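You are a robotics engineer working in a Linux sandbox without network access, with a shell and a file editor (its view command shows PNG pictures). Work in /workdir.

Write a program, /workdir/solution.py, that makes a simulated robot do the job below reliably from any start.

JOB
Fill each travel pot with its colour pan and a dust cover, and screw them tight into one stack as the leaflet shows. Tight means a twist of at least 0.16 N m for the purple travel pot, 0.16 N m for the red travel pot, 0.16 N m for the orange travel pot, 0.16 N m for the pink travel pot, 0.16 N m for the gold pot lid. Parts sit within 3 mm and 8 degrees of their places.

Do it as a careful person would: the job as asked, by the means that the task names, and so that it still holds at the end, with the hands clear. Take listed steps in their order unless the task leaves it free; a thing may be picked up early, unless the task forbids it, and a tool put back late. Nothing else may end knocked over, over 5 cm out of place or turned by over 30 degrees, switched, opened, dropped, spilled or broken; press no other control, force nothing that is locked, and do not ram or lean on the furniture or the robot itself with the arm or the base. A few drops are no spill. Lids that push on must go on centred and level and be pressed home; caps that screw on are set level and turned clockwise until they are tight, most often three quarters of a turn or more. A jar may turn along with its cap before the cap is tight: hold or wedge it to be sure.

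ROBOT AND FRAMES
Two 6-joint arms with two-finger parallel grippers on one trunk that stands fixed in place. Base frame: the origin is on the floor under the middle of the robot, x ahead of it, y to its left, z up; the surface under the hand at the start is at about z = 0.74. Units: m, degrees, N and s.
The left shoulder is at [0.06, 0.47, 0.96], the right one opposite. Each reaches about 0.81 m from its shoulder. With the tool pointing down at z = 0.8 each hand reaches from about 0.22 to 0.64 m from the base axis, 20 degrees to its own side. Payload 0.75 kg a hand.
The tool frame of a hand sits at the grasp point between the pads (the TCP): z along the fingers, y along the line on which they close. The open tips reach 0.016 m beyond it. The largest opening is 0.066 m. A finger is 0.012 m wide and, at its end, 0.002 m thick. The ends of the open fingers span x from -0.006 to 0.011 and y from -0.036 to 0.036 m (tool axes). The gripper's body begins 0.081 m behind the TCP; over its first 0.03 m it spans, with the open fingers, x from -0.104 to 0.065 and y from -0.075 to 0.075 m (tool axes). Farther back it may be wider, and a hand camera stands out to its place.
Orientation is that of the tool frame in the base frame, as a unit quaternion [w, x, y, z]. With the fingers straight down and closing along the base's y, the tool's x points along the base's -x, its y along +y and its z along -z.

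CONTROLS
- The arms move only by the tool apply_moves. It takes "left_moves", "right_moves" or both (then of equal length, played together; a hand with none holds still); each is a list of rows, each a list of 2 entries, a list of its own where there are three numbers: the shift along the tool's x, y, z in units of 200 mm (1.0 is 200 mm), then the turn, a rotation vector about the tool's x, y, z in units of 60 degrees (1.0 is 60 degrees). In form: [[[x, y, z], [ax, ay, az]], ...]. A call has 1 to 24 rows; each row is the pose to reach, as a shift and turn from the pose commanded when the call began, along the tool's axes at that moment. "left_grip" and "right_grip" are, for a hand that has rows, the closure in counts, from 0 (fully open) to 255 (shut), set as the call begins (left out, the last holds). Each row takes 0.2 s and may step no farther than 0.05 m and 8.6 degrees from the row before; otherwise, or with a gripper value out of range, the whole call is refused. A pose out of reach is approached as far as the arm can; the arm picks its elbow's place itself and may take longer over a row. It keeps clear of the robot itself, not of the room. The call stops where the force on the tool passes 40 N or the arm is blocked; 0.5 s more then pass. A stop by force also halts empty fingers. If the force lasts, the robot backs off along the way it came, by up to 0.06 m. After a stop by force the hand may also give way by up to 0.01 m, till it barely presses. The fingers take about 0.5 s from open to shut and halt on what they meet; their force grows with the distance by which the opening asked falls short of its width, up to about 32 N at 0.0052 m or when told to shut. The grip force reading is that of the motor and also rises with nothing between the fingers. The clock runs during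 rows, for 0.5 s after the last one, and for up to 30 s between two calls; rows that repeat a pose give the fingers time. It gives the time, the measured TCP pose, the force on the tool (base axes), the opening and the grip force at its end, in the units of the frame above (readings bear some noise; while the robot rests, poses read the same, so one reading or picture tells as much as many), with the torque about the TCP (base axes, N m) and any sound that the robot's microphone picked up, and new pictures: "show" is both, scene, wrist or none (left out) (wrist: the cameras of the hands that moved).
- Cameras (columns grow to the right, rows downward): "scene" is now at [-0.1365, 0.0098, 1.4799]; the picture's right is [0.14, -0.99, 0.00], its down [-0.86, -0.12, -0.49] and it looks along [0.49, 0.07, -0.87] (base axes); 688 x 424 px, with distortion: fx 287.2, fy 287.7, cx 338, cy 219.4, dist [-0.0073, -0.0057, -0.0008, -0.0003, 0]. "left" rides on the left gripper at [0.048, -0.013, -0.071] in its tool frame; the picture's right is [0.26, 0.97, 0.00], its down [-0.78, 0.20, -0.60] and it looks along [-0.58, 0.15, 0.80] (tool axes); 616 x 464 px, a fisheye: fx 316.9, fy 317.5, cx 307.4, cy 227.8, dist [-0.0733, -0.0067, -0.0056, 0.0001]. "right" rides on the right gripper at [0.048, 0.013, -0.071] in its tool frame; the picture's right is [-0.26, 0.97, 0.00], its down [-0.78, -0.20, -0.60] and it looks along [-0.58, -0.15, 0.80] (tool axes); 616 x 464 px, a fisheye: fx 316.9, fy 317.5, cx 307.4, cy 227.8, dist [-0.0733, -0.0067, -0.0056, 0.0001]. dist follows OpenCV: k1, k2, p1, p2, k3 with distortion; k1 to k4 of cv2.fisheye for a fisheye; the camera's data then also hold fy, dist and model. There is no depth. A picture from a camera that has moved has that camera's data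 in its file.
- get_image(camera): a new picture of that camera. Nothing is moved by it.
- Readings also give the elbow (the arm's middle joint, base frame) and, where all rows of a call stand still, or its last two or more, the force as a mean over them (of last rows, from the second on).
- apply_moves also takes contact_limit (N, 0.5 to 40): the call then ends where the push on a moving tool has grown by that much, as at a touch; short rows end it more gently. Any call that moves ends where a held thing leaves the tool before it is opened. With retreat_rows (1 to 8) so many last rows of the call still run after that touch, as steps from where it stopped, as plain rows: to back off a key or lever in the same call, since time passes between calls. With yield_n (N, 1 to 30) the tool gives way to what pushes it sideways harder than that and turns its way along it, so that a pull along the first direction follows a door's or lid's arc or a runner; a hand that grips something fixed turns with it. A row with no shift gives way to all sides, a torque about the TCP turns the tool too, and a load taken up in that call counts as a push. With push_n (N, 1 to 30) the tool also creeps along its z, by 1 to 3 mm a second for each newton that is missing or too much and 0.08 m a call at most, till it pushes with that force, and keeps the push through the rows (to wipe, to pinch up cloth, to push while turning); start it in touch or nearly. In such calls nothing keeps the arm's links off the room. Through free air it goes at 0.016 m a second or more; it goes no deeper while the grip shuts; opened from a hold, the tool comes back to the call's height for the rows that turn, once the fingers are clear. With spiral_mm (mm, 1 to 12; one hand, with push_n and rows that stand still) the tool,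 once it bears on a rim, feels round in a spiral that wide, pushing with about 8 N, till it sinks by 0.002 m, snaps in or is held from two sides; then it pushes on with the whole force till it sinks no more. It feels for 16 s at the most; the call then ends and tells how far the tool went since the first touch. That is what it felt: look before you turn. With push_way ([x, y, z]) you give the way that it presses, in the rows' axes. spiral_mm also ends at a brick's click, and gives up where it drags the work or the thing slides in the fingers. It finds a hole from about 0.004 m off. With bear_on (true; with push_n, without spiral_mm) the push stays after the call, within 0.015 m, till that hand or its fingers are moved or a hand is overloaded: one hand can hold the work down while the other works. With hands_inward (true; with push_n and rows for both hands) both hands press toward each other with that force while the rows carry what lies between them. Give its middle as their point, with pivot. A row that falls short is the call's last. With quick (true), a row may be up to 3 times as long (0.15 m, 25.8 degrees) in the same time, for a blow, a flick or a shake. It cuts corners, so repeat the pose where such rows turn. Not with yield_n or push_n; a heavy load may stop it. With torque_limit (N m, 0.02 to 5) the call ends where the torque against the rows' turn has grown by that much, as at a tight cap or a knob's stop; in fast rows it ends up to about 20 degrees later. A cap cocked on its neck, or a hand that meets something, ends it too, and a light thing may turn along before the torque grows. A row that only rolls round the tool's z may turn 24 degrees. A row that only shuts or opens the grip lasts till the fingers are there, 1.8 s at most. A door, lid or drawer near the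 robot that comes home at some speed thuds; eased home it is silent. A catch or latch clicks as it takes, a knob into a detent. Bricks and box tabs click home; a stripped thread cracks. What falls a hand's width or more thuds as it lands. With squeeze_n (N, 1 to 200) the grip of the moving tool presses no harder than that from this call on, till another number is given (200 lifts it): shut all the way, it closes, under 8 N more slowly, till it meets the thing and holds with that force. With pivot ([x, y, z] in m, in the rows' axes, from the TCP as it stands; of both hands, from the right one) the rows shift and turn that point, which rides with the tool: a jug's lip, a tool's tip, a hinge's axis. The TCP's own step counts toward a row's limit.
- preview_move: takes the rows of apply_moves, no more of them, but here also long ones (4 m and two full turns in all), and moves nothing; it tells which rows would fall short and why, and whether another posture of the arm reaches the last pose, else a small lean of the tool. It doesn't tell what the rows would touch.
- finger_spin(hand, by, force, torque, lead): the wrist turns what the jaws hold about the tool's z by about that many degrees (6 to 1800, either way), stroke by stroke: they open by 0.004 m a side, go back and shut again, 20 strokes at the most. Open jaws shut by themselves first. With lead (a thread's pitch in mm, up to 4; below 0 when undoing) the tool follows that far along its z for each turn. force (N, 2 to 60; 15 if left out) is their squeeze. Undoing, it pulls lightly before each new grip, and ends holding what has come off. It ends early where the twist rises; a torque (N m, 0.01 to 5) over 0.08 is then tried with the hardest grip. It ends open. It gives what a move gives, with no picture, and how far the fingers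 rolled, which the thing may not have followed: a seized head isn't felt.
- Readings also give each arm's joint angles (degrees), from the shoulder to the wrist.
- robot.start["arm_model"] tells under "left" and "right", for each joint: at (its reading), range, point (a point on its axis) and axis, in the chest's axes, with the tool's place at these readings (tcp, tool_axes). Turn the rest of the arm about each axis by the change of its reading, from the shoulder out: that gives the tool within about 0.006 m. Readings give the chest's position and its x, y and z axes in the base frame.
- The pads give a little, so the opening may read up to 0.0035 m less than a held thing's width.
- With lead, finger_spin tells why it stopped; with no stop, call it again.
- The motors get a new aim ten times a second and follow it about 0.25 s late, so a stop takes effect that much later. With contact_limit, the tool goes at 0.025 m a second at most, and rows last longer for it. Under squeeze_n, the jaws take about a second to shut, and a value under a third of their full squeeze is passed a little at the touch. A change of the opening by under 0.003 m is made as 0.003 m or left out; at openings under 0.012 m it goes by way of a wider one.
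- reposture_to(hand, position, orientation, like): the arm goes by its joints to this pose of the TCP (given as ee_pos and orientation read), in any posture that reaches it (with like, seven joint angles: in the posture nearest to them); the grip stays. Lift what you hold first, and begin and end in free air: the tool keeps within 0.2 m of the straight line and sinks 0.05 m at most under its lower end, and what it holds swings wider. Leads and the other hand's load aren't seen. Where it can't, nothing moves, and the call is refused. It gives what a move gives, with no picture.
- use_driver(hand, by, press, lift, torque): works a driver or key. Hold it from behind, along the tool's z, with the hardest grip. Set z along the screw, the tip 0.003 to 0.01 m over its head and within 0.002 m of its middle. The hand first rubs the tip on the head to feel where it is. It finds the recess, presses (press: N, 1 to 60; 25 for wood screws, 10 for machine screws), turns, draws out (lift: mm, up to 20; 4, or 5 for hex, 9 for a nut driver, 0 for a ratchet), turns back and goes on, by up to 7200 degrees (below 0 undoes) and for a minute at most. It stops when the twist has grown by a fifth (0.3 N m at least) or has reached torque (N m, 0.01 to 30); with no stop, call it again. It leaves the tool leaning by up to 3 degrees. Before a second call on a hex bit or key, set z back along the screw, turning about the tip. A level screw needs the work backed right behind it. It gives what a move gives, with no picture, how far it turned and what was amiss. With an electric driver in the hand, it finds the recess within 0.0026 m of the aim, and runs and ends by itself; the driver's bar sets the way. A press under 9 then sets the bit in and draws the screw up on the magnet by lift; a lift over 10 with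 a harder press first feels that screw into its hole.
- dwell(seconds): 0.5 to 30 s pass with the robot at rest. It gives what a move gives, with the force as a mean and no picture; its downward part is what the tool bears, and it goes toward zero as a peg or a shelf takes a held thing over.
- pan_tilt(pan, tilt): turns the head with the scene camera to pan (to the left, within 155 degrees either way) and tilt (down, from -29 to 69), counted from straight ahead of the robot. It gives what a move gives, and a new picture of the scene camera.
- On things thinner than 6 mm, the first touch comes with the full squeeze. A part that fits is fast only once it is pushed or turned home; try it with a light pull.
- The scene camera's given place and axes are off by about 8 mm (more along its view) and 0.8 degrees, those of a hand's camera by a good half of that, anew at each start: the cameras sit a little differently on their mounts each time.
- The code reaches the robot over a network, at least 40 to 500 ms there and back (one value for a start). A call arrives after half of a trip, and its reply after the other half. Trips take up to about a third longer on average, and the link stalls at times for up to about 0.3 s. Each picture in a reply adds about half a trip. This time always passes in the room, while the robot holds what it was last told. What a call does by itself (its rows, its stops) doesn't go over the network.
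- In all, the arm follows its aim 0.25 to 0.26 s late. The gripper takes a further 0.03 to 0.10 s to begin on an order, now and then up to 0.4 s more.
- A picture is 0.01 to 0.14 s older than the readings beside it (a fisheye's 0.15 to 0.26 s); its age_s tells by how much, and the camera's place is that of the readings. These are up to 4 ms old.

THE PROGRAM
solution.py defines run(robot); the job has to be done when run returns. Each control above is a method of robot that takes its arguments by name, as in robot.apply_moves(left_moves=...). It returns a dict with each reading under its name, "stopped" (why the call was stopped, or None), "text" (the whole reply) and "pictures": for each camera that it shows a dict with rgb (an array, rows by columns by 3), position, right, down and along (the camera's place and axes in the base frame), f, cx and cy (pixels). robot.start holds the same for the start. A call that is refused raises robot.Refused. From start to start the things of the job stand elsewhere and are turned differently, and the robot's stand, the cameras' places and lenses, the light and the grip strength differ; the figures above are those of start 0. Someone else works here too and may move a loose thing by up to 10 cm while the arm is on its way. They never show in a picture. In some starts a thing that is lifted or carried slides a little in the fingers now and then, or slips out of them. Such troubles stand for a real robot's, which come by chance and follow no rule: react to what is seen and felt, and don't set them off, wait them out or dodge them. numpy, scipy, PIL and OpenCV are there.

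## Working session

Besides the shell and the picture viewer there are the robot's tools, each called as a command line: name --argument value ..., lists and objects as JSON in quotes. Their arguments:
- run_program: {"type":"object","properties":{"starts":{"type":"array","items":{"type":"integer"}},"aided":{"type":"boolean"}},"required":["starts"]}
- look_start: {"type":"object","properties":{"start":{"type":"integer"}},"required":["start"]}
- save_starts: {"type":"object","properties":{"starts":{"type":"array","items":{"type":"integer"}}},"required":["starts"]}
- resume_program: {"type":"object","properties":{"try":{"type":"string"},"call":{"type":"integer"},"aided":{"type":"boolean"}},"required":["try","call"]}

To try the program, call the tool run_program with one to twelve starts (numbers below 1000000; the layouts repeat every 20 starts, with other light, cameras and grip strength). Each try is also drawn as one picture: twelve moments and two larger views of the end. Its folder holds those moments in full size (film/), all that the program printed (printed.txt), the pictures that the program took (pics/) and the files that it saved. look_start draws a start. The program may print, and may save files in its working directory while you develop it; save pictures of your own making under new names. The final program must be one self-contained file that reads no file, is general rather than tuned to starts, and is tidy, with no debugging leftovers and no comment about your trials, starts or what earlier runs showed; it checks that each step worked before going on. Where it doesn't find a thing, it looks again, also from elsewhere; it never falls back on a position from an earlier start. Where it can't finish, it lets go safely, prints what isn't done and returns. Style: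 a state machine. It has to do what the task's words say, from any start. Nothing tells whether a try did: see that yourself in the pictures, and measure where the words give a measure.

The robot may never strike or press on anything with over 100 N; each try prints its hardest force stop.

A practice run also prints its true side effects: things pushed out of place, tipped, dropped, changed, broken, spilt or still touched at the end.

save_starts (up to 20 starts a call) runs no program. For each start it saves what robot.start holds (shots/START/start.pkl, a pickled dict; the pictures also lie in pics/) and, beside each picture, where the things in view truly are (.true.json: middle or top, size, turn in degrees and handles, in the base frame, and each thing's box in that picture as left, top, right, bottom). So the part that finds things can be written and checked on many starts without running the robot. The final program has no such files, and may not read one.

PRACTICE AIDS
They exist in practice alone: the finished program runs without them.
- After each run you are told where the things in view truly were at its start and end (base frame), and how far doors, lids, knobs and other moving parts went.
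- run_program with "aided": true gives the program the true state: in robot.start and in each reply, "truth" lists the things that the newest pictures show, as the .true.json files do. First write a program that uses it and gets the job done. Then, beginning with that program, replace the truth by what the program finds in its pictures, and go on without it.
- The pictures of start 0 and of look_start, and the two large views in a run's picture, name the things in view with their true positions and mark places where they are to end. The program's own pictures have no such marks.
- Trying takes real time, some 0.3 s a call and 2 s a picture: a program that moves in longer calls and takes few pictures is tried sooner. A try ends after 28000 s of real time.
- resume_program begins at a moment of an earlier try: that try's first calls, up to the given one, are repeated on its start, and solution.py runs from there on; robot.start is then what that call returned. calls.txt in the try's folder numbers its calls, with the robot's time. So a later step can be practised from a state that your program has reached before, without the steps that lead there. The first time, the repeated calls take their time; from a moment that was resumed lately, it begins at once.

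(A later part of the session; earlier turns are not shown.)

```bash
cd /workdir; ls; cat mk.sh; wc -l src/*.py; md5sum solution_v7.py solution.py
```

```text
dev
mk.sh
pics
runs
shots
solution.py
solution_v7.py
src
src_v0
src_v1
src_v2
src_v3
src_v4
src_v5
src_v6
src_v7
start0
view
#!/bin/sh
cd /workdir; cat src/a_*.py src/b_*.py src/c_*.py src/d_*.py "$@" > solution.py; python3 -c "import ast;ast.parse(open('solution.py').read())"; wc -l solution.py
  304 src/a_arm.py
  329 src/b_view.py
  221 src/c_bench.py
  575 src/d_job.py
 1429 total
8911f50ff5356495440b05736109e94c  solution_v7.py
64daaa2827cd529c6978fadf896f40f0  solution.py
```

```bash
cd /workdir; ./mk.sh; md5sum solution.py solution_v7.py; cat src/a_arm.py
```

```text
1429 solution.py
8911f50ff5356495440b05736109e94c  solution.py
8911f50ff5356495440b05736109e94c  solution_v7.py
"""Fills the travel pots and screws them into one stack: one hand builds it, the other holds it while a joint is tightened."""

import cv2
import numpy as np
from scipy import ndimage

DEG, MM = np.pi / 180, 0.001
UP = np.array([0.0, 0.0, 1.0])
RISE = np.array([0.0, 0.0, 1.0, 0.0, 0.0])
TABLE = 0.74
JOINTS = [0, 1, 3, 4, 5, 6]
WRIST, REACH, OPEN, HOVER = 0.2, 0.592, 0.066, 0.048

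# Balls (x, y, z, radius) that cover a finger, counted from its inner face, and the rest of the hand.
FINGER_BALLS = MM * np.array([[1 + side * x, y, z, radius] for side in (-1, 1) for x, y, z, radius in (
    (3, 1, 14, 2), (4, 3, 7, 3.5), (5, 5, -3, 5.5), (8, 10, -18, 9), (8, 16, -42, 14), (8, 31, -44, 13), (12, 25, -64, 19))])
BODY_BALLS = MM * np.array([[x, y, -97, 17] for x in (-20, 0, 20) for y in (-59, -30, 0, 30, 59)] + [
    [-83, -6, -108, 22], [-83, 6, -108, 22], [-55, 0, -112, 22], [47, -13, -79, 19], [47, 13, -79, 19], [45, 0, -103, 22],
    [0, 0, -135, 45], [0, 0, -170, 45], [0, 0, -205, 45]])


def rot(vector):
    return cv2.Rodrigues(np.asarray(vector, float))[0]


def rotvec(matrix):
    v = 0.5 * np.array([matrix[2, 1] - matrix[1, 2], matrix[0, 2] - matrix[2, 0], matrix[1, 0] - matrix[0, 1]])
    s, c = np.linalg.norm(v), 0.5 * (np.trace(matrix) - 1)
    if c < -0.99:
        return cv2.Rodrigues(matrix)[0].ravel()
    return v if s < 1e-9 else v * np.arctan2(s, c) / s


def from_quaternion(q):
    v = np.asarray(q[1:], float)
    s = np.linalg.norm(v)
    return rot(v * 2 * np.arctan2(s, q[0]) / max(s, 1e-12))


def to_quaternion(matrix):
    v = rotvec(matrix)
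    angle = np.linalg.norm(v)
    return [float(np.cos(angle / 2))] + (v * np.sin(angle / 2) / max(angle, 1e-12)).tolist()


def nearest_rotation(matrix):
    u, _, vt = np.linalg.svd(matrix)
    return u @ vt


def cross(a, b):
    return a[..., [1, 2, 0]] * b[..., [2, 0, 1]] - a[..., [2, 0, 1]] * b[..., [1, 2, 0]]


def unit(vectors):
    return vectors / np.linalg.norm(vectors, axis=-1, keepdims=True)


def apart(a, b):
    """Distance as seen from above."""
    return np.hypot(a[..., 0] - b[..., 0], a[..., 1] - b[..., 1])


class Trouble(Exception):
    pass


class Hand:
    """One arm. A stance is [x, y, z, swing, tilt]: the true place of the TCP, the turn about the vertical
    counted from the line out of the shoulder, and the outward lean about the closing axis, in degrees."""

    def __init__(self, robot, name):
        self.robot, self.name = robot, name
        start = robot.start
        model = start["arm_model"][name]
        chest = np.array(start["chest position"])
        self.zero = np.array(model["at"])[JOINTS] * DEG
        self.limits = np.array(model["range"])[JOINTS] * DEG
        axes = np.array(model["axis"])[JOINTS]
        self.axes = axes / np.linalg.norm(axes, axis=1, keepdims=True)
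        self.points = np.array(model["point"])[JOINTS] + chest
        self.tcp = np.array(model["tcp"]) + chest
        self.tool = nearest_rotation(np.array(model["tool_axes"]).T)
        self.shoulder = self.points[1]
        self.side = np.sign(self.shoulder[1])
        self.error = np.zeros(15)
        self.finger_fit = self.load = None
        self.play = np.zeros((6, 2))
        self.play_cov = np.tile(np.diag([0.15, 0.06]) ** 2 * DEG ** 2, (6, 1, 1))
        self.read(start)
        self.aim = self.q + self.band(self.q)[0] / 2
        picture, (p, r) = start["pictures"][name], self.pose()
        lens = nearest_rotation(np.array([picture["right"], picture["down"], picture["along"]]).T)
        self.nominal_mount = r.T @ (picture["position"] - p), r.T @ lens

    def chain(self, q):
        turn, shift = np.eye(3), np.zeros(3)
        axes, points = np.empty((6, 3)), np.empty((6, 3))
        for j, angle in enumerate(q - self.zero):
            axes[j], points[j] = turn @ self.axes[j], turn @ self.points[j] + shift
            turn = turn @ rot(self.axes[j] * angle)
            shift = points[j] - turn @ self.points[j]
        return turn @ self.tcp + shift, turn @ self.tool, axes, points

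    def solve(self, position, turn, q):
        for _ in range(25):
            p, r, axes, points = self.chain(q)
            miss = np.r_[position - p, 0.2 * rotvec(turn @ r.T)]
            if np.abs(miss).max() < 2e-6:
                return q
            jac = np.hstack([cross(axes, p - points), 0.2 * axes]).T
            step = np.linalg.solve(jac.T @ jac + 1e-7 * np.eye(6), jac.T @ miss)
            q = q + step * min(1.0, 0.35 / np.abs(step).max())
        raise Trouble("out of reach")

    def read(self, reply):
        """Fuses the joint and pose readings, which bear independent noise."""
        self.reply = reply
        q = np.array(reply[self.name + "_joint angles"])[JOINTS] * DEG
        p, r, axes, points = self.chain(q)
        seen = from_quaternion(reply[self.name + "_orientation"])
        miss = np.r_[(reply[self.name + "_ee_pos"] - p) / 2e-4, rotvec(seen @ r.T) / 2e-3]
        jac = np.hstack([cross(axes, p - points) / 2e-4, axes / 2e-3]).T
        self.q = q + np.linalg.solve(jac.T @ jac + np.eye(6) / 6e-4 ** 2, jac.T @ miss)
        self.width = reply[self.name + "_gripper_width"]

    def pose(self, q=None):
        p, r, _, _ = self.chain((self.q if q is None else q) + self.error[:6])
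        return p + self.error[6:9], r

    def mount(self, error=None):
        error = self.error[9:] if error is None else error
        return self.nominal_mount[0] + error[:3], rot(error[3:]) @ self.nominal_mount[1]

    def bearing(self, place):
        return np.arctan2(place[..., 1] - self.shoulder[1], place[..., 0] - self.shoulder[0])

    def attitude(self, stance):
        heading, tilt = self.bearing(stance) + stance[..., 3] * DEG, stance[..., 4:] * DEG
        out = np.stack([np.cos(heading), np.sin(heading), 0 * heading], axis=-1)
        return np.stack([-np.cos(tilt) * out - np.sin(tilt) * UP, cross(UP, out), np.sin(tilt) * out - np.cos(tilt) * UP], axis=-1)

    def bringing(self, point, place, swing, tilt):
        """The stances that bring a point of the tool frame to a place."""
        stance = np.stack(np.broadcast_arrays(*np.moveaxis(place, -1, 0), swing, tilt), axis=-1)
        for _ in range(2):
            stance[..., :3] = place - self.attitude(stance) @ point
        return stance

    def stretch(self, stance):
        """The line from the shoulder to the wrist."""
        return stance[..., :3] - WRIST * self.attitude(stance)[..., 2] - self.shoulder - self.error[6:9]

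    def reaches(self, stance):
        return np.linalg.norm(self.stretch(stance), axis=-1) < REACH

    def strain(self, stance):
        """A cost for a nearly straight arm, which places the hand poorly."""
        return (np.maximum(np.linalg.norm(self.stretch(stance), axis=-1) - 0.555, 0) / 0.0125) ** 2

    def drawn_in(self, stance):
        """The stances, brought nearer to the shoulder where they are out of reach."""
        line = self.stretch(stance) * [1, 1, 0]
        share = np.sqrt((REACH + 0.006) ** 2 - self.stretch(stance)[..., 2:] ** 2) / np.linalg.norm(line, axis=-1, keepdims=True)
        return np.concatenate([stance[..., :3] - line * np.maximum(1 - share, 0), stance[..., 3:]], axis=-1)

    def balls(self, stance, width):
        """Middles and radii of the balls that cover the hand and the foot of its load."""
        finger = FINGER_BALLS + [0, width / 2, 0, 0]
        balls = np.vstack([finger, finger * [1, -1, 1, 1], BODY_BALLS, *([self.load.balls()] if self.load else [])])
        return stance[..., None, :3] + balls[:, :3] @ np.swapaxes(self.attitude(stance), -1, -2), balls[:, 3]

    def stance(self):
        p, r = self.pose()
        swing = (np.arctan2(-r[0, 1], r[1, 1]) - self.bearing(p)) / DEG
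        expected = self.side * self.q[5] / DEG
        swing = expected + (swing - expected + 180) % 360 - 180
        return np.r_[p, swing, np.arctan2(-r[2, 0], -r[2, 2]) / DEG]

    def joints(self, stance, near=None, spare=0.3 * DEG):
        if near is None:
            out = np.clip((np.linalg.norm(self.stretch(stance)) - 0.33) / 0.25, 0, 1)
            near = DEG * np.array([-self.side * self.bearing(stance) / DEG, 60 * out - 20, 130 - 60 * out, 0,
                                   70 - stance[4] - 25 * (stance[4] > 60), self.side * stance[3]])
        q = self.solve(stance[:3] - self.error[6:9], self.attitude(stance), near + self.error[:6]) - self.error[:6]
        if (q < self.limits[:, 0] + spare).any() or (q > self.limits[:, 1] - spare).any():
            raise Trouble("a joint is at its end")
        return q

    def can_take(self, stance):
        """Whether the joints allow a stance, with the wrist well bent and clear of the robot's front."""
        try:
            q = self.joints(stance, spare=2.5 * DEG)
        except Trouble:
            return False
        wrist = self.chain(q)[3][4]
        return np.sign(60 - stance[4]) * q[4] > 14 * DEG and abs(q[3]) < 80 * DEG and wrist[0] + 0.6 * (wrist[2] - 0.82) > 0.225

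    def band(self, q):
        """Middle and half width of the dead band of each joint (aim minus angle); both grow with its load."""
        p, r, axes, points = self.chain(q)
        masses = np.array([1.4, 1.0, 1.1])
        centres = np.array([(points[1] + points[2]) / 2, (points[2] + points[4]) / 2, p - 0.125 * r[:, 2]])
        load = [masses[k:] @ cross(centres[k:] - points[j], -UP) @ axes[j] for k, j in enumerate((1, 2, 4))]
        middle = np.array([0, -1.12 * load[0], -0.9 * load[1], 0, -1.0 * load[2], 0])
        half = np.array([0.18, 0.12 + 0.72 * abs(load[0]), abs(load[1]), 0.17, 0.26, 0.18])
        return middle * DEG + self.play[:, 0], half * DEG + self.play[:, 1]

    def learn_play(self, miss, way):
        for j in np.flatnonzero(way * (abs(miss) < 1.0 * DEG)):
            self.play_cov[j] += np.diag([0.015, 0.004]) ** 2 * DEG ** 2
            row = np.array([1.0, way[j]])
            gain = self.play_cov[j] @ row / (row @ self.play_cov[j] @ row + (0.12 * DEG) ** 2)
            self.play[j] += gain * miss[j]
            self.play_cov[j] -= np.outer(gain, row @ self.play_cov[j])

    def resume(self, reply, aim):
        self.read(reply)
        self.aim = aim
        if reply["stopped"] or "out of reach" in reply["text"]:
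            self.aim = self.q.copy()
            self.play_cov[:, 0, 0] += (0.2 * DEG) ** 2
            raise Trouble(reply["stopped"] or "out of reach")

    def send(self, aims, width=None, picture=False):
        """Plays joint aims as rows, in as many calls as they need."""
        poses, steps = [self.chain(self.aim)[:2]], [self.aim]
        for aim in aims:
            (p0, r0), (p1, r1), last = poses[-1], self.chain(aim)[:2], steps[-1]
            count = int(max(np.linalg.norm(p1 - p0) / 0.045, np.linalg.norm(rotvec(r0.T @ r1)) / (8.0 * DEG))) + 1
            for k in range(1, count + 1):
                steps.append(last + (aim - last) * k / count)
                poses.append(self.chain(steps[-1])[:2])
        options = {} if width is None else {self.name + "_grip": round(255 * (1 - min(width / OPEN, 1)))}
        for batch in np.array_split(np.arange(1, len(steps)), (len(steps) + 22) // 24):
            p0, r0 = poses[batch[0] - 1]
            options[self.name + "_moves"] = [[(r0.T @ (p - p0) / 0.2).tolist(), (rotvec(r0.T @ r) / (60 * DEG)).tolist()]
                                             for p, r in poses[batch[0]:batch[-1] + 1]]
            if picture and batch[-1] == len(steps) - 1:
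                options["show"] = "wrist"
            self.resume(self.robot.apply_moves(**options), steps[batch[-1]])

    def grip(self, width, picture=False):
        self.send([self.aim], width, picture)

    def holds(self, width):
        return -0.004 < self.width - width < 0.002

    def go(self, *stances, speed=0.15, free=True, **options):
        """Moves through stances with a gentle start and end. Each joint is led by its dead band, and is left in the
        middle of the band."""
        way_points = np.vstack([self.stance(), *stances])
        steps = np.diff(way_points, axis=0)
        shifts, turns = np.linalg.norm(steps[:, :3], axis=1), np.linalg.norm(steps[:, 3:], axis=1)
        lengths = np.r_[0, np.cumsum(np.maximum(shifts, turns * speed / 36))]
        count = int(np.ceil(max(lengths[-1] / speed * 7, 16 * np.sqrt(lengths[-1]), 1)))
        begin, q, at, way, aims = self.q, self.q, self.q, np.zeros(6), []
        for t in np.arange(1, count + 1) / count:
            q = self.joints(np.array([np.interp(lengths[-1] * t * t * (3 - 2 * t), lengths, c) for c in way_points.T]), q)
            middle, half = self.band(q)
            moves = np.abs(q - at) > 0.025 * DEG
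            way, at = np.where(moves, np.sign(q - at), way), np.where(moves, q, at)
            aims.append(at + middle + way * half)
        self.send(aims + aims[-1:] * 2 + [at + middle], **options)
        if free:
            self.learn_play(at - self.q, way * (np.abs(self.q - begin) > 0.6 * DEG))

    def press(self, depth):
        """Bears straight down, as hard as the soft joints do at that depth below what is touched."""
        p, _, axes, points = self.chain(self.q)
        lever = cross(axes, p - points)[:, 2] * [0, 1, 1, 0, 0, 0]
        middle, half = self.band(self.q)
        aim = self.q + middle - lever * depth / (lever @ lever) - np.sign(lever * depth) * half * [0, 1, 0, 0, 0, 0]
        self.send([aim] * 2)

    def roll(self, angle, step=23):
        """Turns the last joint alone, clockwise as seen from above. Gives the degrees by which it stays behind."""
        count, way = int(np.ceil(abs(angle) / step)), np.sign(self.axes[5] @ self.tool[:, 2])
        rows = [[[0, 0, 0], [0, 0, float(angle / 60 * min(k / count, 1))]] for k in range(1, count + 2)]
        self.resume(self.robot.apply_moves(**{self.name + "_moves": rows}), self.aim + way * angle * DEG * np.eye(6)[5])
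        return way * (self.aim - self.q)[5] / DEG

    def settle(self, stance, sideways, upward, tries=5):
        """Goes to a stance and corrects until it is met."""
        for _ in range(tries):
            miss = self.pose()[0] - stance[:3]
            if np.linalg.norm(miss[:2]) < sideways and abs(miss[2]) < upward:
                return
            self.go(stance)

    def way_out(self, stance):
        """Stances that lead a level hand back from what it holds, upward, and then toward its own side."""
        way = [stance + np.r_[rise * UP - back * self.attitude(stance)[:, 2], 0, 0] for back, rise in (
            (0, 0), (0.022, 0), (0.045, 0), (0.065, 0.025), (0.085, 0.05), (0.085, 0.11))]
        way[-1][:3] = self.shoulder + rot(self.side * 20 * DEG * UP) @ (way[-1][:3] - self.shoulder)
        return np.array(way)

    def swing_to(self, stance):
        """A free move by the joints, which also makes the commanded pose known exactly."""
        q = self.joints(stance)
        aim = q + self.band(q)[0]
        p, r, _, _ = self.chain(aim)
        self.resume(self.robot.reposture_to(hand=self.name, position=p.tolist(), orientation=to_quaternion(r),
                                            like=np.insert(aim / DEG, 2, 0.0).tolist()), aim)
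```

```bash
cd /workdir; cat src/b_view.py
```

```text
# Colours in a light in which the table's wood has its usual one; those of the pots are of their inner walls.
WOOD, WHITE, CREAM, BLACK = (200, 160, 115), (268, 256, 244), (262, 240, 191), (43, 37, 33)
POT_COLOURS = {"purple pot": (55, 20, 68), "red pot": (99, 7, 10), "orange pot": (138, 51, 6), "pink pot": (146, 67, 84)}
PAN_COLOURS = {"purple pan": (135, 75, 144), "red pan": (195, 60, 62), "orange pan": (255, 120, 62), "pink pan": (262, 148, 178)}
LID_COLOURS = {"lid": [(220, 188, 107), (300, 290, 235), (310, 310, 315)], "": (205, 160, 108)}
LIGHT, GLARE = np.mgrid[-0.4:0.5:0.06, -10:100:10].reshape(2, -1, 1)

# One finger in the tool frame as x, y beyond its inner face, z.
FINGER_EDGES = MM * np.array([[[-2.14, 0.09, 14.2], [-27.22, 7.09, -55.9]], [[4.98, -0.14, 16.1], [-4.19, 0.13, 15.8]],
                              [[8.83, 3.4, 13.3], [15.36, 17.46, -19.1]]])
FINGER_OUTLINE = MM * np.array([[-4.5, 0, 16], [7, 0, 16.5], [9, 3.4, 13.3], [15.4, 17.5, -19], [18, 23, -33], [19, 41, -34],
                                [21, 44, -47], [5, 60, -80], [-33, 8, -72]])


def circle(radius, height, count):
    angle = np.arange(count) * 2 * np.pi / count
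    return np.stack([radius * np.cos(angle), radius * np.sin(angle), np.full(count, height)], axis=1)


def sample(image, pixels):
    if pixels.ndim == 2:
        return sample(image, pixels[None])[0]
    return cv2.remap(image, pixels.astype(np.float32), None, cv2.INTER_LINEAR)


def greyness(rgb):
    return 200 * rgb.min(axis=-1) / (rgb.max(axis=-1) + 10)


def balance(image):
    """The gain that gives the table's wood its usual colour. Paper is paler, the floor darker, and its red may be burnt out."""
    rgb = np.vstack([image[::4, ::4].reshape(-1, 3) + 0.01, WOOD])
    (red, green, _), cast = rgb.T, rgb / rgb[:, 1:2]
    wood = (abs(cast[:, 2] - 0.74) < 0.14) & (red > np.minimum(1.05 * green, 250)) & (red < 1.42 * green)
    wood &= cast[:, 2] < np.percentile(cast[wood, 2], 15) + 0.08
    wood &= green > 0.6 * np.percentile(green[wood], 90)
    return WOOD / np.median(cast[wood & (red < 250)], axis=0) / np.median(green[wood])


def lattice(span, way, other_span, other_way, step=0.0008):
    a, b = np.meshgrid(np.arange(-span, span, step), np.arange(-other_span, other_span, step))
    return np.outer(a, way) + np.outer(b, other_way)


def upright(axis):
    """A frame whose third axis is the given one."""
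    side = unit(cross(axis, np.array([1.0, 0, 0])))
    return np.array([cross(side, axis), side, axis]).T


class Shape:
    """A round part in mm: its solid rings (inner and outer radius, bottom, top), the circles that show as edges
    (radius, height, and +1, -1 or 0 for the near, the far or both sides), circles that lie on its paint, its
    colours by name ("" for those of look-alikes), and its grip (width, height of the fingertips, and how far above
    them the pads bear). Slack is how far glare may shift its edges."""

    def __init__(self, solids, edges, paint, colours, grip, metal_rim=False, slack=0.3):
        self.width, self.tips, self.bearing = MM * np.array(grip)
        self.opening = min(self.width + 0.016, OPEN)
        self.solids = MM * np.array(solids)
        self.edges = [(MM * radius, MM * height, side) for radius, height, side in edges]
        self.paint = np.vstack([circle(MM * radius, MM * height, 32) for radius, height in paint])
        self.colours, self.metal_rim, self.slack = colours, metal_rim, MM * slack
        self.radius, self.height = self.solids[:, 1].max(), self.solids[:, 3].max()

    def visible(self, points, eye):
        along = points[:, None] + unit(eye - points)[:, None] * np.arange(1, 45)[:, None] * MM
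        radial, height = np.hypot(along[..., 0], along[..., 1]), along[..., 2]
        hidden = [(radial > a) & (radial < b) & (height > c) & (height < d) for a, b, c, d in self.solids]
        return ~np.any(hidden, axis=(0, 2))

    def outline(self, eye, count):
        points = np.vstack([circle(radius, height, count) for radius, height, _ in self.edges])
        sides = np.repeat([side for _, _, side in self.edges], count)
        facing = (unit(points[:, :2]) * unit(eye - points)[:, :2]).sum(axis=1)
        return points[self.visible(points, eye) & (sides * facing >= np.choose(sides + 1, (0.03, 0, 0.1)))]


def pot(inside=((19.25, 31.3, 0),), paint=((19.2, 26), (19.2, 25)), colours=POT_COLOURS, below=0.0):
    """The shape of a pot, on top of so many mm of other pots."""
    edges = [*inside, (21.8, 31.3, -1), (24.9, 24.5, -1), (24.9, 0, 1)]
    return Shape([(0, 24.9, 0, below + 24.5), (19.25, 21.8, 0, below + 31.3)], [(r, below + z, side) for r, z, side in edges],
                 [(r, below + z) for r, z in paint], {**colours, "": WOOD}, (49.8, below + 4, 12))


POT = pot()
BALM = pot([(19.0, 26.5, -1), (19.25, 31.3, 1)], [(21.8, 28), (23, 24.6), (24.45, 16)], {"black pot": BLACK})
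SHOULDER = Shape([(0, 24.9, 0, 24.5)], [(24.9, 24.5, 0)], [(23, 24.6)], {}, (49.8, 4, 12))
PAN = Shape([(0, 18, 0, 10.5)], [(17.6, 10.5, 0)], [(14, 10.5)], {**PAN_COLOURS, "": WHITE}, (36, 5, 4), metal_rim=True)
COVER = Shape([(0, 18.55, 0, 1), (0, 6, 0, 10)], [(18.55, 1, 0)], [(15, 1)],
              {"cover": WHITE, "": list(PAN_COLOURS.values())}, (11, 3.5, 4))
LID = Shape([(0, 25, 0, 11), (0, 23, 0, 13)], [(24.5, 12.3, -1), (23.1, 13, 1), (24.9, 0, 1)], [(21, 13), (10, 13)],
            LID_COLOURS, (50, 3, 6), slack=0.6)


class Fit:
    """Where a picture shows a part: the middle of its foot, its axis and how well its edges agree."""

    def __init__(self, view, shape, place, axis, support, information):
        self.view, self.shape, self.place, self.axis, self.support = view, shape, place, axis, support
        position, turn = view.camera()
        self.name, self.seen = "", turn.T @ (place - position)
        way, distance = unit(self.seen), np.linalg.norm(self.seen)
        pixel = distance / view.focal[0]
        spread = np.linalg.inv(turn.T @ information @ turn + np.eye(3) / 0.05 ** 2) + (0.25 * pixel) ** 2 * np.eye(3)
        spread += (0.35 * pixel * distance / shape.radius) ** 2 * np.outer(way, way)
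        self.weight = np.linalg.cholesky(np.linalg.inv(spread)).T


class View:
    """A picture of a hand's camera with the joint angles at which it was taken."""

    def __init__(self, hand):
        picture = hand.reply["pictures"][hand.name]
        self.hand, self.q, self.width = hand, hand.q.copy(), hand.width
        self.focal = np.array([picture["f"], picture["fy"]])
        self.centre = np.array([picture["cx"] + 0.9, picture["cy"] + 0.3])
        self.dist = picture["dist"]
        self.image = cv2.GaussianBlur(picture["rgb"].astype(np.float32), (0, 0), 0.7)
        self.gain = balance(self.image)
        self.mask_fingers()

    def camera(self):
        (p, r), (offset, turn) = self.hand.pose(self.q), self.hand.mount()
        return p + r @ offset, r @ turn

    def pixels(self, points, camera=None):
        position, turn = camera or self.camera()
        local = (points - position) @ turn
        radial = np.hypot(local[..., 0], local[..., 1]) + 1e-12
        angle = np.minimum(np.arctan2(radial, local[..., 2]), 1.35)
        bent = angle * np.polyval(np.r_[self.dist[::-1], 1], angle * angle)
        return local[..., :2] * (bent / radial)[..., None] * self.focal + self.centre

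    def finger_points(self, points):
        moved = points + [0, self.width / 2, 0]
        return np.array([moved, moved * [1, -1, 1]])

    def mask_fingers(self):
        mask = np.zeros(self.image.shape[:2], np.uint8)
        cv2.circle(mask, tuple(self.centre.astype(int).tolist()), 300, 1, -1)
        share = np.linspace(0, 1, 8)[:, None]
        ring = FINGER_OUTLINE[:, None] * (1 - share) + np.roll(FINGER_OUTLINE, -1, axis=0)[:, None] * share
        for finger in self.finger_points(ring.reshape(-1, 3)):
            cv2.fillPoly(mask, [np.round(self.pixels(finger, self.hand.mount())).astype(np.int32)], 0)
        self.mask = cv2.erode(mask, np.ones((9, 9)), borderValue=0).astype(np.float32)

    def shows(self, pixels):
        return sample(self.mask, pixels) > 0.99

    def wooden(self, rgb):
        red, green, blue = np.moveaxis(rgb * self.gain, -1, 0)
        red = np.maximum(red, 1.25 * green * (rgb[..., 0] > 245))
        return (red > 100) & (abs(blue - 0.58 * red) < 0.14 * red) & (abs(green - 0.53 * red - 0.47 * blue) < 0.12 * (red - blue))

    def misfit(self, rgb, colours, shade=1.0):
        """How far most of the samples are from the nearest of the colours, in more or less light and glare, perhaps burnt out."""
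        looks = np.clip(shade * np.reshape(colours, (-1, 1, 3)) * np.exp(LIGHT) + GLARE, 0, 255 * self.gain)
        squares = (((rgb * self.gain)[:, None, None] - looks) ** 2).sum(axis=3) + ((20 * LIGHT) ** 2 + (0.2 * GLARE) ** 2)[:, 0]
        return np.percentile(np.sqrt(squares.min(axis=(1, 2))), 70) if len(rgb) >= 10 else np.inf

    def normals(self, points, tangents, camera):
        pixels = self.pixels(points, camera)
        along = unit(self.pixels(points + 1e-4 * tangents, camera) - pixels)
        return pixels, along[:, ::-1] * [-1, 1]

    def edges(self, pixels, normals, reach, ridge=False):
        """Offset along each normal to the nearest strong edge or grey line, and its strength."""
        steps = np.arange(-reach - 1, reach + 1.01, 0.5)
        lines = sample(self.image, pixels[:, None] + normals[:, None] * steps[:, None])
        if ridge:
            grey = greyness(lines)
            response = 2 * grey[:, 2:-2] - 0.5 * (grey[:, :-4] + grey[:, 4:])
            response = (response - response.min(axis=1, keepdims=True)) / 2
        else:
            response = np.linalg.norm(lines[:, 3:-1] - lines[:, 1:-3], axis=2)
        steps = steps[2:-2]
        before, middle, after = response[:, :-2], response[:, 1:-1], response[:, 2:]
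        peaks = middle * (middle >= before) * (middle >= after)
        best = np.arange(len(pixels)), np.argmax(peaks * np.exp(-0.5 * (steps[1:-1] / reach) ** 2), axis=1)
        bend = np.minimum(before[best] - 2 * middle[best] + after[best], -1e-6)
        return steps[1:-1][best[1]] + 0.25 * np.clip((before[best] - after[best]) / bend, -1, 1), peaks[best]

    def fit(self, shape, place, axis=UP, spread=(0.01, 0.01, 0.003), lean=1e-4):
        """Fits a part's edges, starting from a guess that is good to the given spread and lean."""
        camera, frame = self.camera(), upright(axis)
        distance = np.linalg.norm(place - camera[0])
        count, slack = int(np.clip(9 / distance, 28, 90)), max(0.9, shape.slack * self.focal[0] / distance)
        prior = np.diag(1 / np.r_[spread, lean, lean] ** 2)
        state = np.zeros(5)
        for reach in (3, 2, 2):
            turn, foot = rot(frame[:, :2] @ state[3:]) @ frame, place + state[:3]
            local = shape.outline(turn.T @ (camera[0] - foot), count)
            arms = local @ turn.T
            pixels, normals = self.normals(foot + arms, unit(cross(turn[:, 2], arms)), camera)
            offsets, strengths = self.edges(pixels, normals, reach, shape.metal_rim)
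            shown = self.shows(pixels)
            if shown.mean() < 0.3:
                return None
            slope = np.stack([((self.pixels(foot + arms + step, camera) - pixels) * normals).sum(axis=1) / 1e-5
                              for step in 1e-5 * np.eye(3)], axis=1)
            jac = np.hstack([slope, cross(arms, slope) @ frame[:, :2]])
            found, step = shown & (strengths > 4), np.zeros(5)
            for scale in (reach, reach / 2, reach / 4, reach / 4):
                weights = found / (1 + ((offsets - jac @ step) / scale) ** 2) / 0.7 ** 2
                normal = jac.T @ (jac * weights[:, None])
                step = np.linalg.solve(normal + prior, jac.T @ (weights * offsets) - prior @ state)
            state += step
        support = (found & (abs(offsets - jac @ step) < slack)).sum() / max(shown.sum(), 0.6 * len(shown))
        return Fit(self, shape, place + state[:3], rot(frame[:, :2] @ state[3:]) @ axis, support, normal[:3, :3])

    def search(self, shape, place, shifts, axis=UP):
        """Tries a part at shifted places, and gives the one where its outline lies best on the picture's edges."""
        camera, frame = self.camera(), upright(axis)
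        arms = shape.outline(frame.T @ (camera[0] - place), 36) @ frame.T
        normals = 1.5 * self.normals(place + arms, unit(cross(axis, arms)), camera)[1]
        pixels = self.pixels(place + shifts[:, None] + arms, camera)
        outside, inside, shown = sample(self.image, pixels + normals), sample(self.image, pixels - normals), self.shows(pixels)
        if shape.metal_rim:
            contrast = 2 * greyness(sample(self.image, pixels)) - greyness(outside) - greyness(inside)
        else:
            contrast = np.linalg.norm(outside - inside, axis=2)
        contrast = np.clip(contrast, 0, min(40, 46 / self.gain[1]))
        scores = (contrast * shown).sum(axis=1) / np.maximum(shown.sum(axis=1), 0.6 * len(arms))
        return place + shifts[scores.argmax()]

    def locate(self, shape, place, span, height_spread=0.0015):
        """Fits an upright part that stands within a span of a place."""
        place = self.search(shape, place, lattice(span, np.eye(3)[0], span, np.eye(3)[1]))
        return self.fit(shape, place, spread=(0.003, 0.003, height_spread))

    def hide(self, load):
        """Takes a held part out of the picture."""
        position, turn = self.hand.pose(self.q)
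        points = np.vstack([circle(outer + 0.0015, height, 24) for _, outer, *heights in load.part.shape.solids for height in heights])
        points = position + (load.foot + points @ upright(load.axis).T) @ turn.T
        cv2.fillConvexPoly(self.mask, cv2.convexHull(np.int32(self.pixels(points))), 0)

    def keep_within(self, points):
        inside = cv2.fillConvexPoly(np.zeros_like(self.mask), np.int32(np.round(self.pixels(points))), 1)
        self.mask *= inside

    def paint(self, shape, place, points):
        """The colours at those points of a part that can be seen."""
        pixels = self.pixels(place + points)
        return sample(self.image, pixels)[shape.visible(points, self.camera()[0] - place) & self.shows(pixels)]

    def name_of(self, shape, place, shade=1.0, margin=1.5):
        """The part that a shape standing at this place clearly is by its colours, if any."""
        if shape is BALM and self.misfit(self.paint(shape, place, circle(0.007, 0.029, 32)), CREAM) > 24:
            return ""
        rgb = self.paint(shape, place, shape.paint)
        (best, name), (second, _) = sorted((self.misfit(rgb, colours, shade), name) for name, colours in shape.colours.items())[:2]
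        return name if best < min(24, second - margin) else ""

    def on_wood(self, shape, place):
        around = self.wooden(self.paint(shape, place, circle(shape.radius + 0.006, 0, 32)))
        return len(around) >= 8 and around.mean() >= 0.4

    def detect(self, shapes=(POT, BALM, PAN, COVER, LID), height_spread=0.002):
        """Finds the parts that stand on the table by their round tops, seen from straight above."""
        position = self.camera()[0]
        cell, level = 0.0015, TABLE + 0.015
        half = min(1.3 * (position[2] - level), 0.36)
        span = np.arange(-half, half, cell)
        grid = np.dstack([*np.meshgrid(position[0] + span, position[1] + span), np.full((len(span),) * 2, level)])
        pixels = self.pixels(grid)
        usable = np.float32(self.shows(pixels) & (np.hypot(span, span[:, None]) < half))
        plan = sample(self.image, pixels)
        gx, gy = cv2.Sobel(plan, -1, 1, 0) / 8, cv2.Sobel(plan, -1, 0, 1) / 8
        norm = usable / ((gx * gx + gy * gy).sum(axis=2) + 6.0 ** 2)
        fields = (gx * gx - gy * gy).sum(axis=2) * norm, 2 * (gx * gy).sum(axis=2) * norm
        rows, columns = np.mgrid[-24:25, -24:25]
        angle, fits = 2 * np.arctan2(rows, columns), []
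        for shape in shapes:
            radius, height, _ = shape.edges[0]
            scale = (position[2] - level) / (position[2] - TABLE - height)
            ring = np.exp(-0.5 * ((np.hypot(rows, columns) - radius * scale / cell) / 0.8) ** 2)
            ring /= ring.sum()
            score = cv2.filter2D(fields[0], -1, ring * np.cos(angle)) + cv2.filter2D(fields[1], -1, ring * np.sin(angle))
            score /= np.maximum(cv2.filter2D(usable, -1, ring), 0.7)
            for top in grid[(score > 0.3) & (score == cv2.dilate(score, np.ones((13, 13))))]:
                place = position + (top - position) / scale - UP * height
                likely = self.on_wood(shape, place) and self.name_of(shape, place)
                fit = likely and self.fit(shape, place, spread=(0.01, 0.01, height_spread))
                if fit and fit.support > 0.6:
                    fit.name = self.name_of(shape, fit.place)
                    fits += [fit] * bool(fit.name)
        kept = []
        for fit in sorted(fits, key=lambda f: -f.support - f.shape.radius / 0.02):
            if all(np.linalg.norm(fit.place - other.place) > 0.03 for other in kept):
                kept.append(fit)
        return kept


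def fit_mount(hand, views):
    """Finds how the camera sits on the hand from the edges of the fingers."""
    share = [np.linspace(0, 1, count)[:, None] for count in (14, 5, 12)]
    points = np.vstack([a + (b - a) * t for (a, b), t in zip(FINGER_EDGES, share)])
    ahead = np.vstack([a + (b - a) * (t + 0.01) for (a, b), t in zip(FINGER_EDGES, share)])
    view = views[0]
    points, ahead = view.finger_points(points).reshape(-1, 3), view.finger_points(ahead).reshape(-1, 3)
    tangents = unit(ahead - points)
    grey = np.minimum(np.max([v.image.max(axis=2) for v in views], axis=0), 130)
    pixels, normals = view.normals(points, tangents, hand.nominal_mount)
    middles = view.pixels(view.finger_points(FINGER_EDGES.mean(axis=(0, 1))), hand.nominal_mount)
    outward = normals * np.sign(((pixels - np.repeat(middles, len(points) // 2, axis=0)) * normals).sum(axis=1))[:, None]
    shifts = MM * np.mgrid[-15:16:1.5, -15:16:1.5, -27:28:1.5].reshape(3, -1).T @ hand.nominal_mount[1].T
    trials = view.pixels(points - shifts[:, None], hand.nominal_mount)
    contrast = (sample(grey, trials + 3 * outward) - sample(grey, trials - 3 * outward)).mean(axis=1)
    error = np.r_[shifts[contrast.argmax()], 0, 0, 0]
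    expected, prior = np.array([0, 0, 0, -0.006, -0.002, 0]), np.eye(6) / 0.005 ** 2
    for reach in (6, 4, 3, 3):
        pixels, normals = view.normals(points, tangents, hand.mount(error))
        found = np.array([v.edges(pixels, normals, reach) for v in views])
        offsets = np.array([np.median(o[s >= np.median(s)]) for o, s in found.transpose(2, 1, 0)])
        jac = np.stack([((view.pixels(points, hand.mount(error + step)) - pixels) * normals).sum(axis=1) / 1e-6
                        for step in 1e-6 * np.eye(6)], axis=1)
        step = np.zeros(6)
        for scale in (reach, reach / 3, reach / 6):
            weights = 1 / (1 + ((offsets - jac @ step) / scale) ** 2) / 0.6 ** 2
            normal = jac.T @ (jac * weights[:, None]) + prior
            step = np.linalg.solve(normal, jac.T @ (weights * offsets) - prior @ (error - expected))
        error += step
    hand.error[9:], hand.finger_fit = error, (error, normal)
    for v in views:
        v.mask_fingers()
```

```bash
cd /workdir; cat src/c_bench.py
```

```text
TILTS = (0, 8, 15, 21, 27, 33, 39, 45)


def group(fits, radius):
    """Groups the sightings of the same part."""
    groups = []
    for fit in sorted(fits, key=lambda f: -f.support):
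        for members in groups:
            if members[0].name == fit.name and np.linalg.norm((members[0].place - fit.place)[:2]) < radius:
                members.append(fit)
                break
        else:
            groups.append([fit])
    return groups


def calibrate(hands, groups, scales):
    """Adjusts the joint offsets, base shift and camera mount of both arms until all sightings of each part agree.
    Each picture may be off a little on its own."""
    views = list(dict.fromkeys(fit.view for members in groups for fit in members))
    first_place, first_view = 30, 30 + 2 * len(groups)
    spread = np.r_[np.tile(np.r_[DEG * np.array([2, 2, 2, 4, 3, 4]), [0.003] * 3, np.ones(6)], 2), np.ones(2 * len(groups)),
                   np.tile(np.repeat([0.0003, 0.0014], 3), len(views))]
    state = np.r_[hands[0].error, hands[1].error, np.ravel([np.median([f.place[:2] for f in g], axis=0) for g in groups]),
                  np.zeros(6 * len(views))]
    expected, prior = np.zeros(len(state)), np.diag(1 / spread ** 2)
    expected[first_place:first_view] = state[first_place:first_view]
    for k, hand in enumerate(hands):
        mount = slice(15 * k + 9, 15 * k + 15)
        expected[mount], prior[mount, mount] = hand.finger_fit
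    for scale in scales:
        normal, gradient = prior.copy(), prior @ (state - expected)
        frames = {view: (view.camera(), view.hand.chain(view.q + view.hand.error[:6])) for view in views}
        for number, members in enumerate(groups):
            spot = first_place + 2 * number + np.arange(2)
            place = np.r_[state[spot], TABLE]
            for fit in members:
                (position, turn), (_, tool, axes, points) = frames[fit.view]
                own = first_view + 6 * views.index(fit.view) + np.arange(6)
                line = place - position
                loose = np.vstack([np.eye(3), cross(np.eye(3), line)]).T
                moves = np.vstack([cross(axes, place - points - fit.view.hand.error[6:9]), np.eye(3), tool.T, cross(tool.T, line)]).T
                jac = fit.weight @ turn.T @ np.hstack([-moves, np.eye(3)[:, :2], -loose])
                miss = fit.weight @ (turn.T @ (line - loose @ state[own]) - fit.seen)
                columns = np.r_[15 * hands.index(fit.view.hand) + np.arange(15), spot, own]
                weight = 1 / (1 + miss @ miss / scale ** 2)
                normal[np.ix_(columns, columns)] += weight * jac.T @ jac
                gradient[columns] += weight * jac.T @ miss
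        state -= np.linalg.solve(normal, gradient)
        hands[0].error, hands[1].error = state[:15].copy(), state[15:30].copy()


class Part:
    def __init__(self, name, shape, place, height=None):
        self.name, self.shape, self.place, self.height = name, shape, place, height or shape.height


class Load:
    """A part in a hand: its foot and its axis in the tool frame."""

    def __init__(self, hand, part, foot):
        position, turn = hand.pose()
        self.hand, self.part, self.foot, self.axis = hand, part, turn.T @ (foot - position), turn.T @ UP

    def place(self):
        position, turn = self.hand.pose()
        return position + turn @ self.foot

    def tilt(self):
        """The tilt of the hand at which the part is level; one too slight to be told by a picture is none."""
        tilt = np.arctan2(-self.axis[0], -self.axis[2]) / DEG
        return tilt * (abs(tilt) > 1.5)

    def balls(self):
        ring = np.vstack([circle(self.part.shape.radius - 0.005, 0.005, 10), [0, 0, 0.005]])
        return np.c_[self.foot + ring @ upright(self.axis).T, np.full(len(ring), 0.005)]


class Bench:
    """The loose parts, the bare wood, and the room that all other things leave. Wherever a picture shows wood,
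    the line of sight is free."""

    CORNER, CELL = np.array([0.1, -0.7, TABLE]), np.array([0.005, 0.005, 0.01])

    def __init__(self, views, parts):
        self.parts = parts
        cells = self.CORNER + self.CELL * np.moveaxis(np.mgrid[:160, :280, :1], 0, -1)[:, :, 0]
        heights = np.full(cells.shape[:2], 0.13)
        for view in views:
            wood = cv2.erode(np.float32(view.wooden(view.image)) * view.mask, np.ones((3, 3)))
            for level in np.arange(0, 0.13, 0.01):
                heights[(sample(wood, view.pixels(cells + level * UP)) > 0.99) & (heights > level)] = level
        for part in parts:
            heights[apart(cells, part.place) < part.shape.radius + 0.012] = 0
        heights = ndimage.grey_opening(heights, size=(3, 3))
        near, right = np.min([part.place[:2] for part in parts], axis=0)
        left = cells[0, (heights[cells[:, 0, 0] > near] == 0).sum(axis=0) > 30, 1].max()
        standing = ndimage.distance_transform_edt(heights == 0) * self.CELL[0] > 0.034
        standing &= (cells[..., 0] > near) & (cells[..., 1] > right - 0.03) & (cells[..., 1] < left)
        self.spots = cells[::2, ::2][standing[::2, ::2]]
        heights[(cells[..., 0] < near - 0.02) | (cells[..., 1] > left - 0.01)] = 0
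        blobs, _ = ndimage.label(heights > 0.125)
        leaflets = ndimage.binary_dilation((blobs > 0) & (np.bincount(blobs.ravel())[blobs] > 400), iterations=4) & (heights > 0)
        heights[leaflets] = np.minimum(1.4 * self.CELL[0] * np.cumsum(leaflets, axis=0), 0.23)[leaflets]
        heights[cells[..., 0] < 0.175] = 0.1
        self.heights = heights
        self.field = ndimage.distance_transform_edt(np.arange(32) * self.CELL[2] >= heights[..., None], sampling=self.CELL)

    def named(self, name):
        return [part for part in self.parts if part.name == name]

    def others(self, *parts):
        return [part for part in self.parts if part not in parts]

    def room(self, hand, stances, width, parts):
        """How far the hand keeps from the surroundings and the given parts."""
        points, radii = hand.balls(stances, width)
        gaps = ndimage.map_coordinates(self.field, np.moveaxis((points - self.CORNER) / self.CELL, -1, 0), order=1, mode="nearest")
        for part in parts:
            beside, above = apart(points, part.place) - part.shape.radius, points[..., 2] - TABLE - part.height
            gaps = np.minimum(gaps, np.hypot(np.maximum(beside, 0), np.maximum(above, 0)))
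        return (gaps - radii).min(axis=-1)

    def sightings(self, view, stack):
        """What a picture shows on the table, apart from the stack and what it hides."""
        eye, found = view.camera()[0], []
        for fit in view.detect():
            line = fit.place + fit.shape.height * UP + np.linspace(0, 1, 60)[:, None] * (eye - fit.place - fit.shape.height * UP)
            if not (stack and ((apart(line, stack.place) < 0.03) & (line[:, 2] < TABLE + stack.height + 0.015)).any()):
                found.append(fit)
        return found

    def route(self, hand, goal, parts):
        """The lowest arch to a stance that keeps clear of everything."""
        share = (1 - np.cos(np.linspace(0, np.pi, 41)))[:, None] / 2
        line = hand.stance() * (1 - share) + goal * share
        best = -np.inf, None
        for height in np.arange(0, 0.2, 0.01):
            path = hand.drawn_in(line + RISE * height * np.sin(np.pi * share).clip(0) ** 0.35)
            room = self.room(hand, path, hand.width if hand.load else OPEN, parts)
            ends = [room[end] + 0.2 * np.linalg.norm(path[:, :3] - path[end, :3], axis=1) for end in (0, -1)]
            spare = (room - np.minimum(np.minimum(*ends), 0.015)).min()
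            if spare > best[0]:
                best = spare, path[1:]
            if spare > -0.002:
                break
        return best[1]

    def grasp(self, hand, shape, place, tilt, parts):
        """Cost and stance of the best grip on a part at a place with a given tilt."""
        swings = np.arange(-150.0, 151, 10)
        stances = gripping(hand, shape, place, swings, tilt)
        usable = hand.reaches(stances) & hand.reaches(stances + HOVER * RISE)
        if not usable.any():
            return np.inf, None
        stances = stances[usable]
        column = stances[:, None] + RISE * HOVER * np.array([[0], [0.4]])
        room = self.room(hand, column, shape.opening, parts).min(axis=1)
        room = np.minimum(room, self.room(hand, stances + HOVER * RISE, OPEN, parts))
        costs = tilt / 25 + abs(stances[:, 3]) / 400 + hand.strain(stances) + (np.maximum(0.014 - room, 0) / 0.007) ** 2
        for k in np.argsort(costs)[:4]:
            if room[k] > 0.002 and hand.can_take(stances[k]):
                return costs[k], stances[k]
        return np.inf, None

    def best_grasp(self, hands, shape, place, parts, tilts=TILTS):
        return min((self.grasp(hand, shape, place, tilt, parts) for hand in hands for tilt in tilts), key=lambda option: option[0])

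    def plan_move(self, hands, part, spots, costs, further=lambda spot: 0):
        """The cheapest way to carry a part to one of the spots: hand, grip, spot and the swing there."""
        others, best = self.others(part), (np.inf, None)
        for hand in hands:
            for tilt in TILTS:
                cost, stance = self.grasp(hand, part.shape, part.place, tilt, others)
                least, options = cost + costs + hand.strain(gripping(hand, part.shape, spots, 0, tilt)), 0
                for k in np.argsort(least)[::5]:
                    if least[k] >= best[0] or options == 8:
                        break
                    more, there = self.grasp(hand, part.shape, spots[k], tilt, others)
                    if more < np.inf:
                        total, options = cost + costs[k] + more + further(spots[k]), options + 1
                        if total < best[0]:
                            best = total, (hand, stance, spots[k], there[3])
        return best[1]

    def rest_for(self, hand, site):
        """A spot near the hand where it can put its load down, and the swing there."""
        part = hand.load.part
        spots, costs = self.free_spots(part, site)
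        costs += 5 * apart(spots, hand.stance()) + 4 * apart(spots, hand.shoulder)
        for spot in spots[np.argsort(costs)][::3]:
            cost, stance = self.grasp(hand, part.shape, spot, np.clip(hand.load.tilt(), -15, 45), self.others(part))
            if cost < 4:
                return spot, stance[3]
        raise Trouble("no place to put the %s down" % part.name)

    def free_spots(self, part, site):
        """Spots where a part can stand clear of the site, with a cost for distance and crowding."""
        gaps = np.min([apart(self.spots, other.place) - other.shape.radius for other in self.others(part)], axis=0) - part.shape.radius
        free = (gaps > 0.016) & (apart(self.spots, site) > 0.1)
        return self.spots[free], 3 * apart(self.spots[free], part.place) + 25 * np.maximum(0.04 - gaps[free], 0)

    def hold_height(self, hand, place, parts, lowest=0.0):
        """The lowest height at which a level hand gets at the stack."""
        for height in np.arange(max(lowest, TABLE + 0.08), TABLE + 0.125, 0.005):
            way = hand.way_out(holding(hand, place, height))
            if self.room(hand, way, OPEN, parts).min() > 0.006 and all(map(hand.can_take, way)):
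                return height
        return np.inf


def gripping(hand, shape, foot, swing, tilt):
    height = shape.tips + shape.bearing * np.cos(tilt * DEG) + 0.004 * np.sin(tilt * DEG)
    return hand.bringing(np.array([0, 0, 0.016 - shape.bearing]), foot + height * UP, swing, tilt)


def holding(hand, place, height):
    """The stance in which a level hand holds the stack."""
    return hand.bringing(np.array([0, 0, 0.005]), np.r_[place[:2], height], 0, 90)
```

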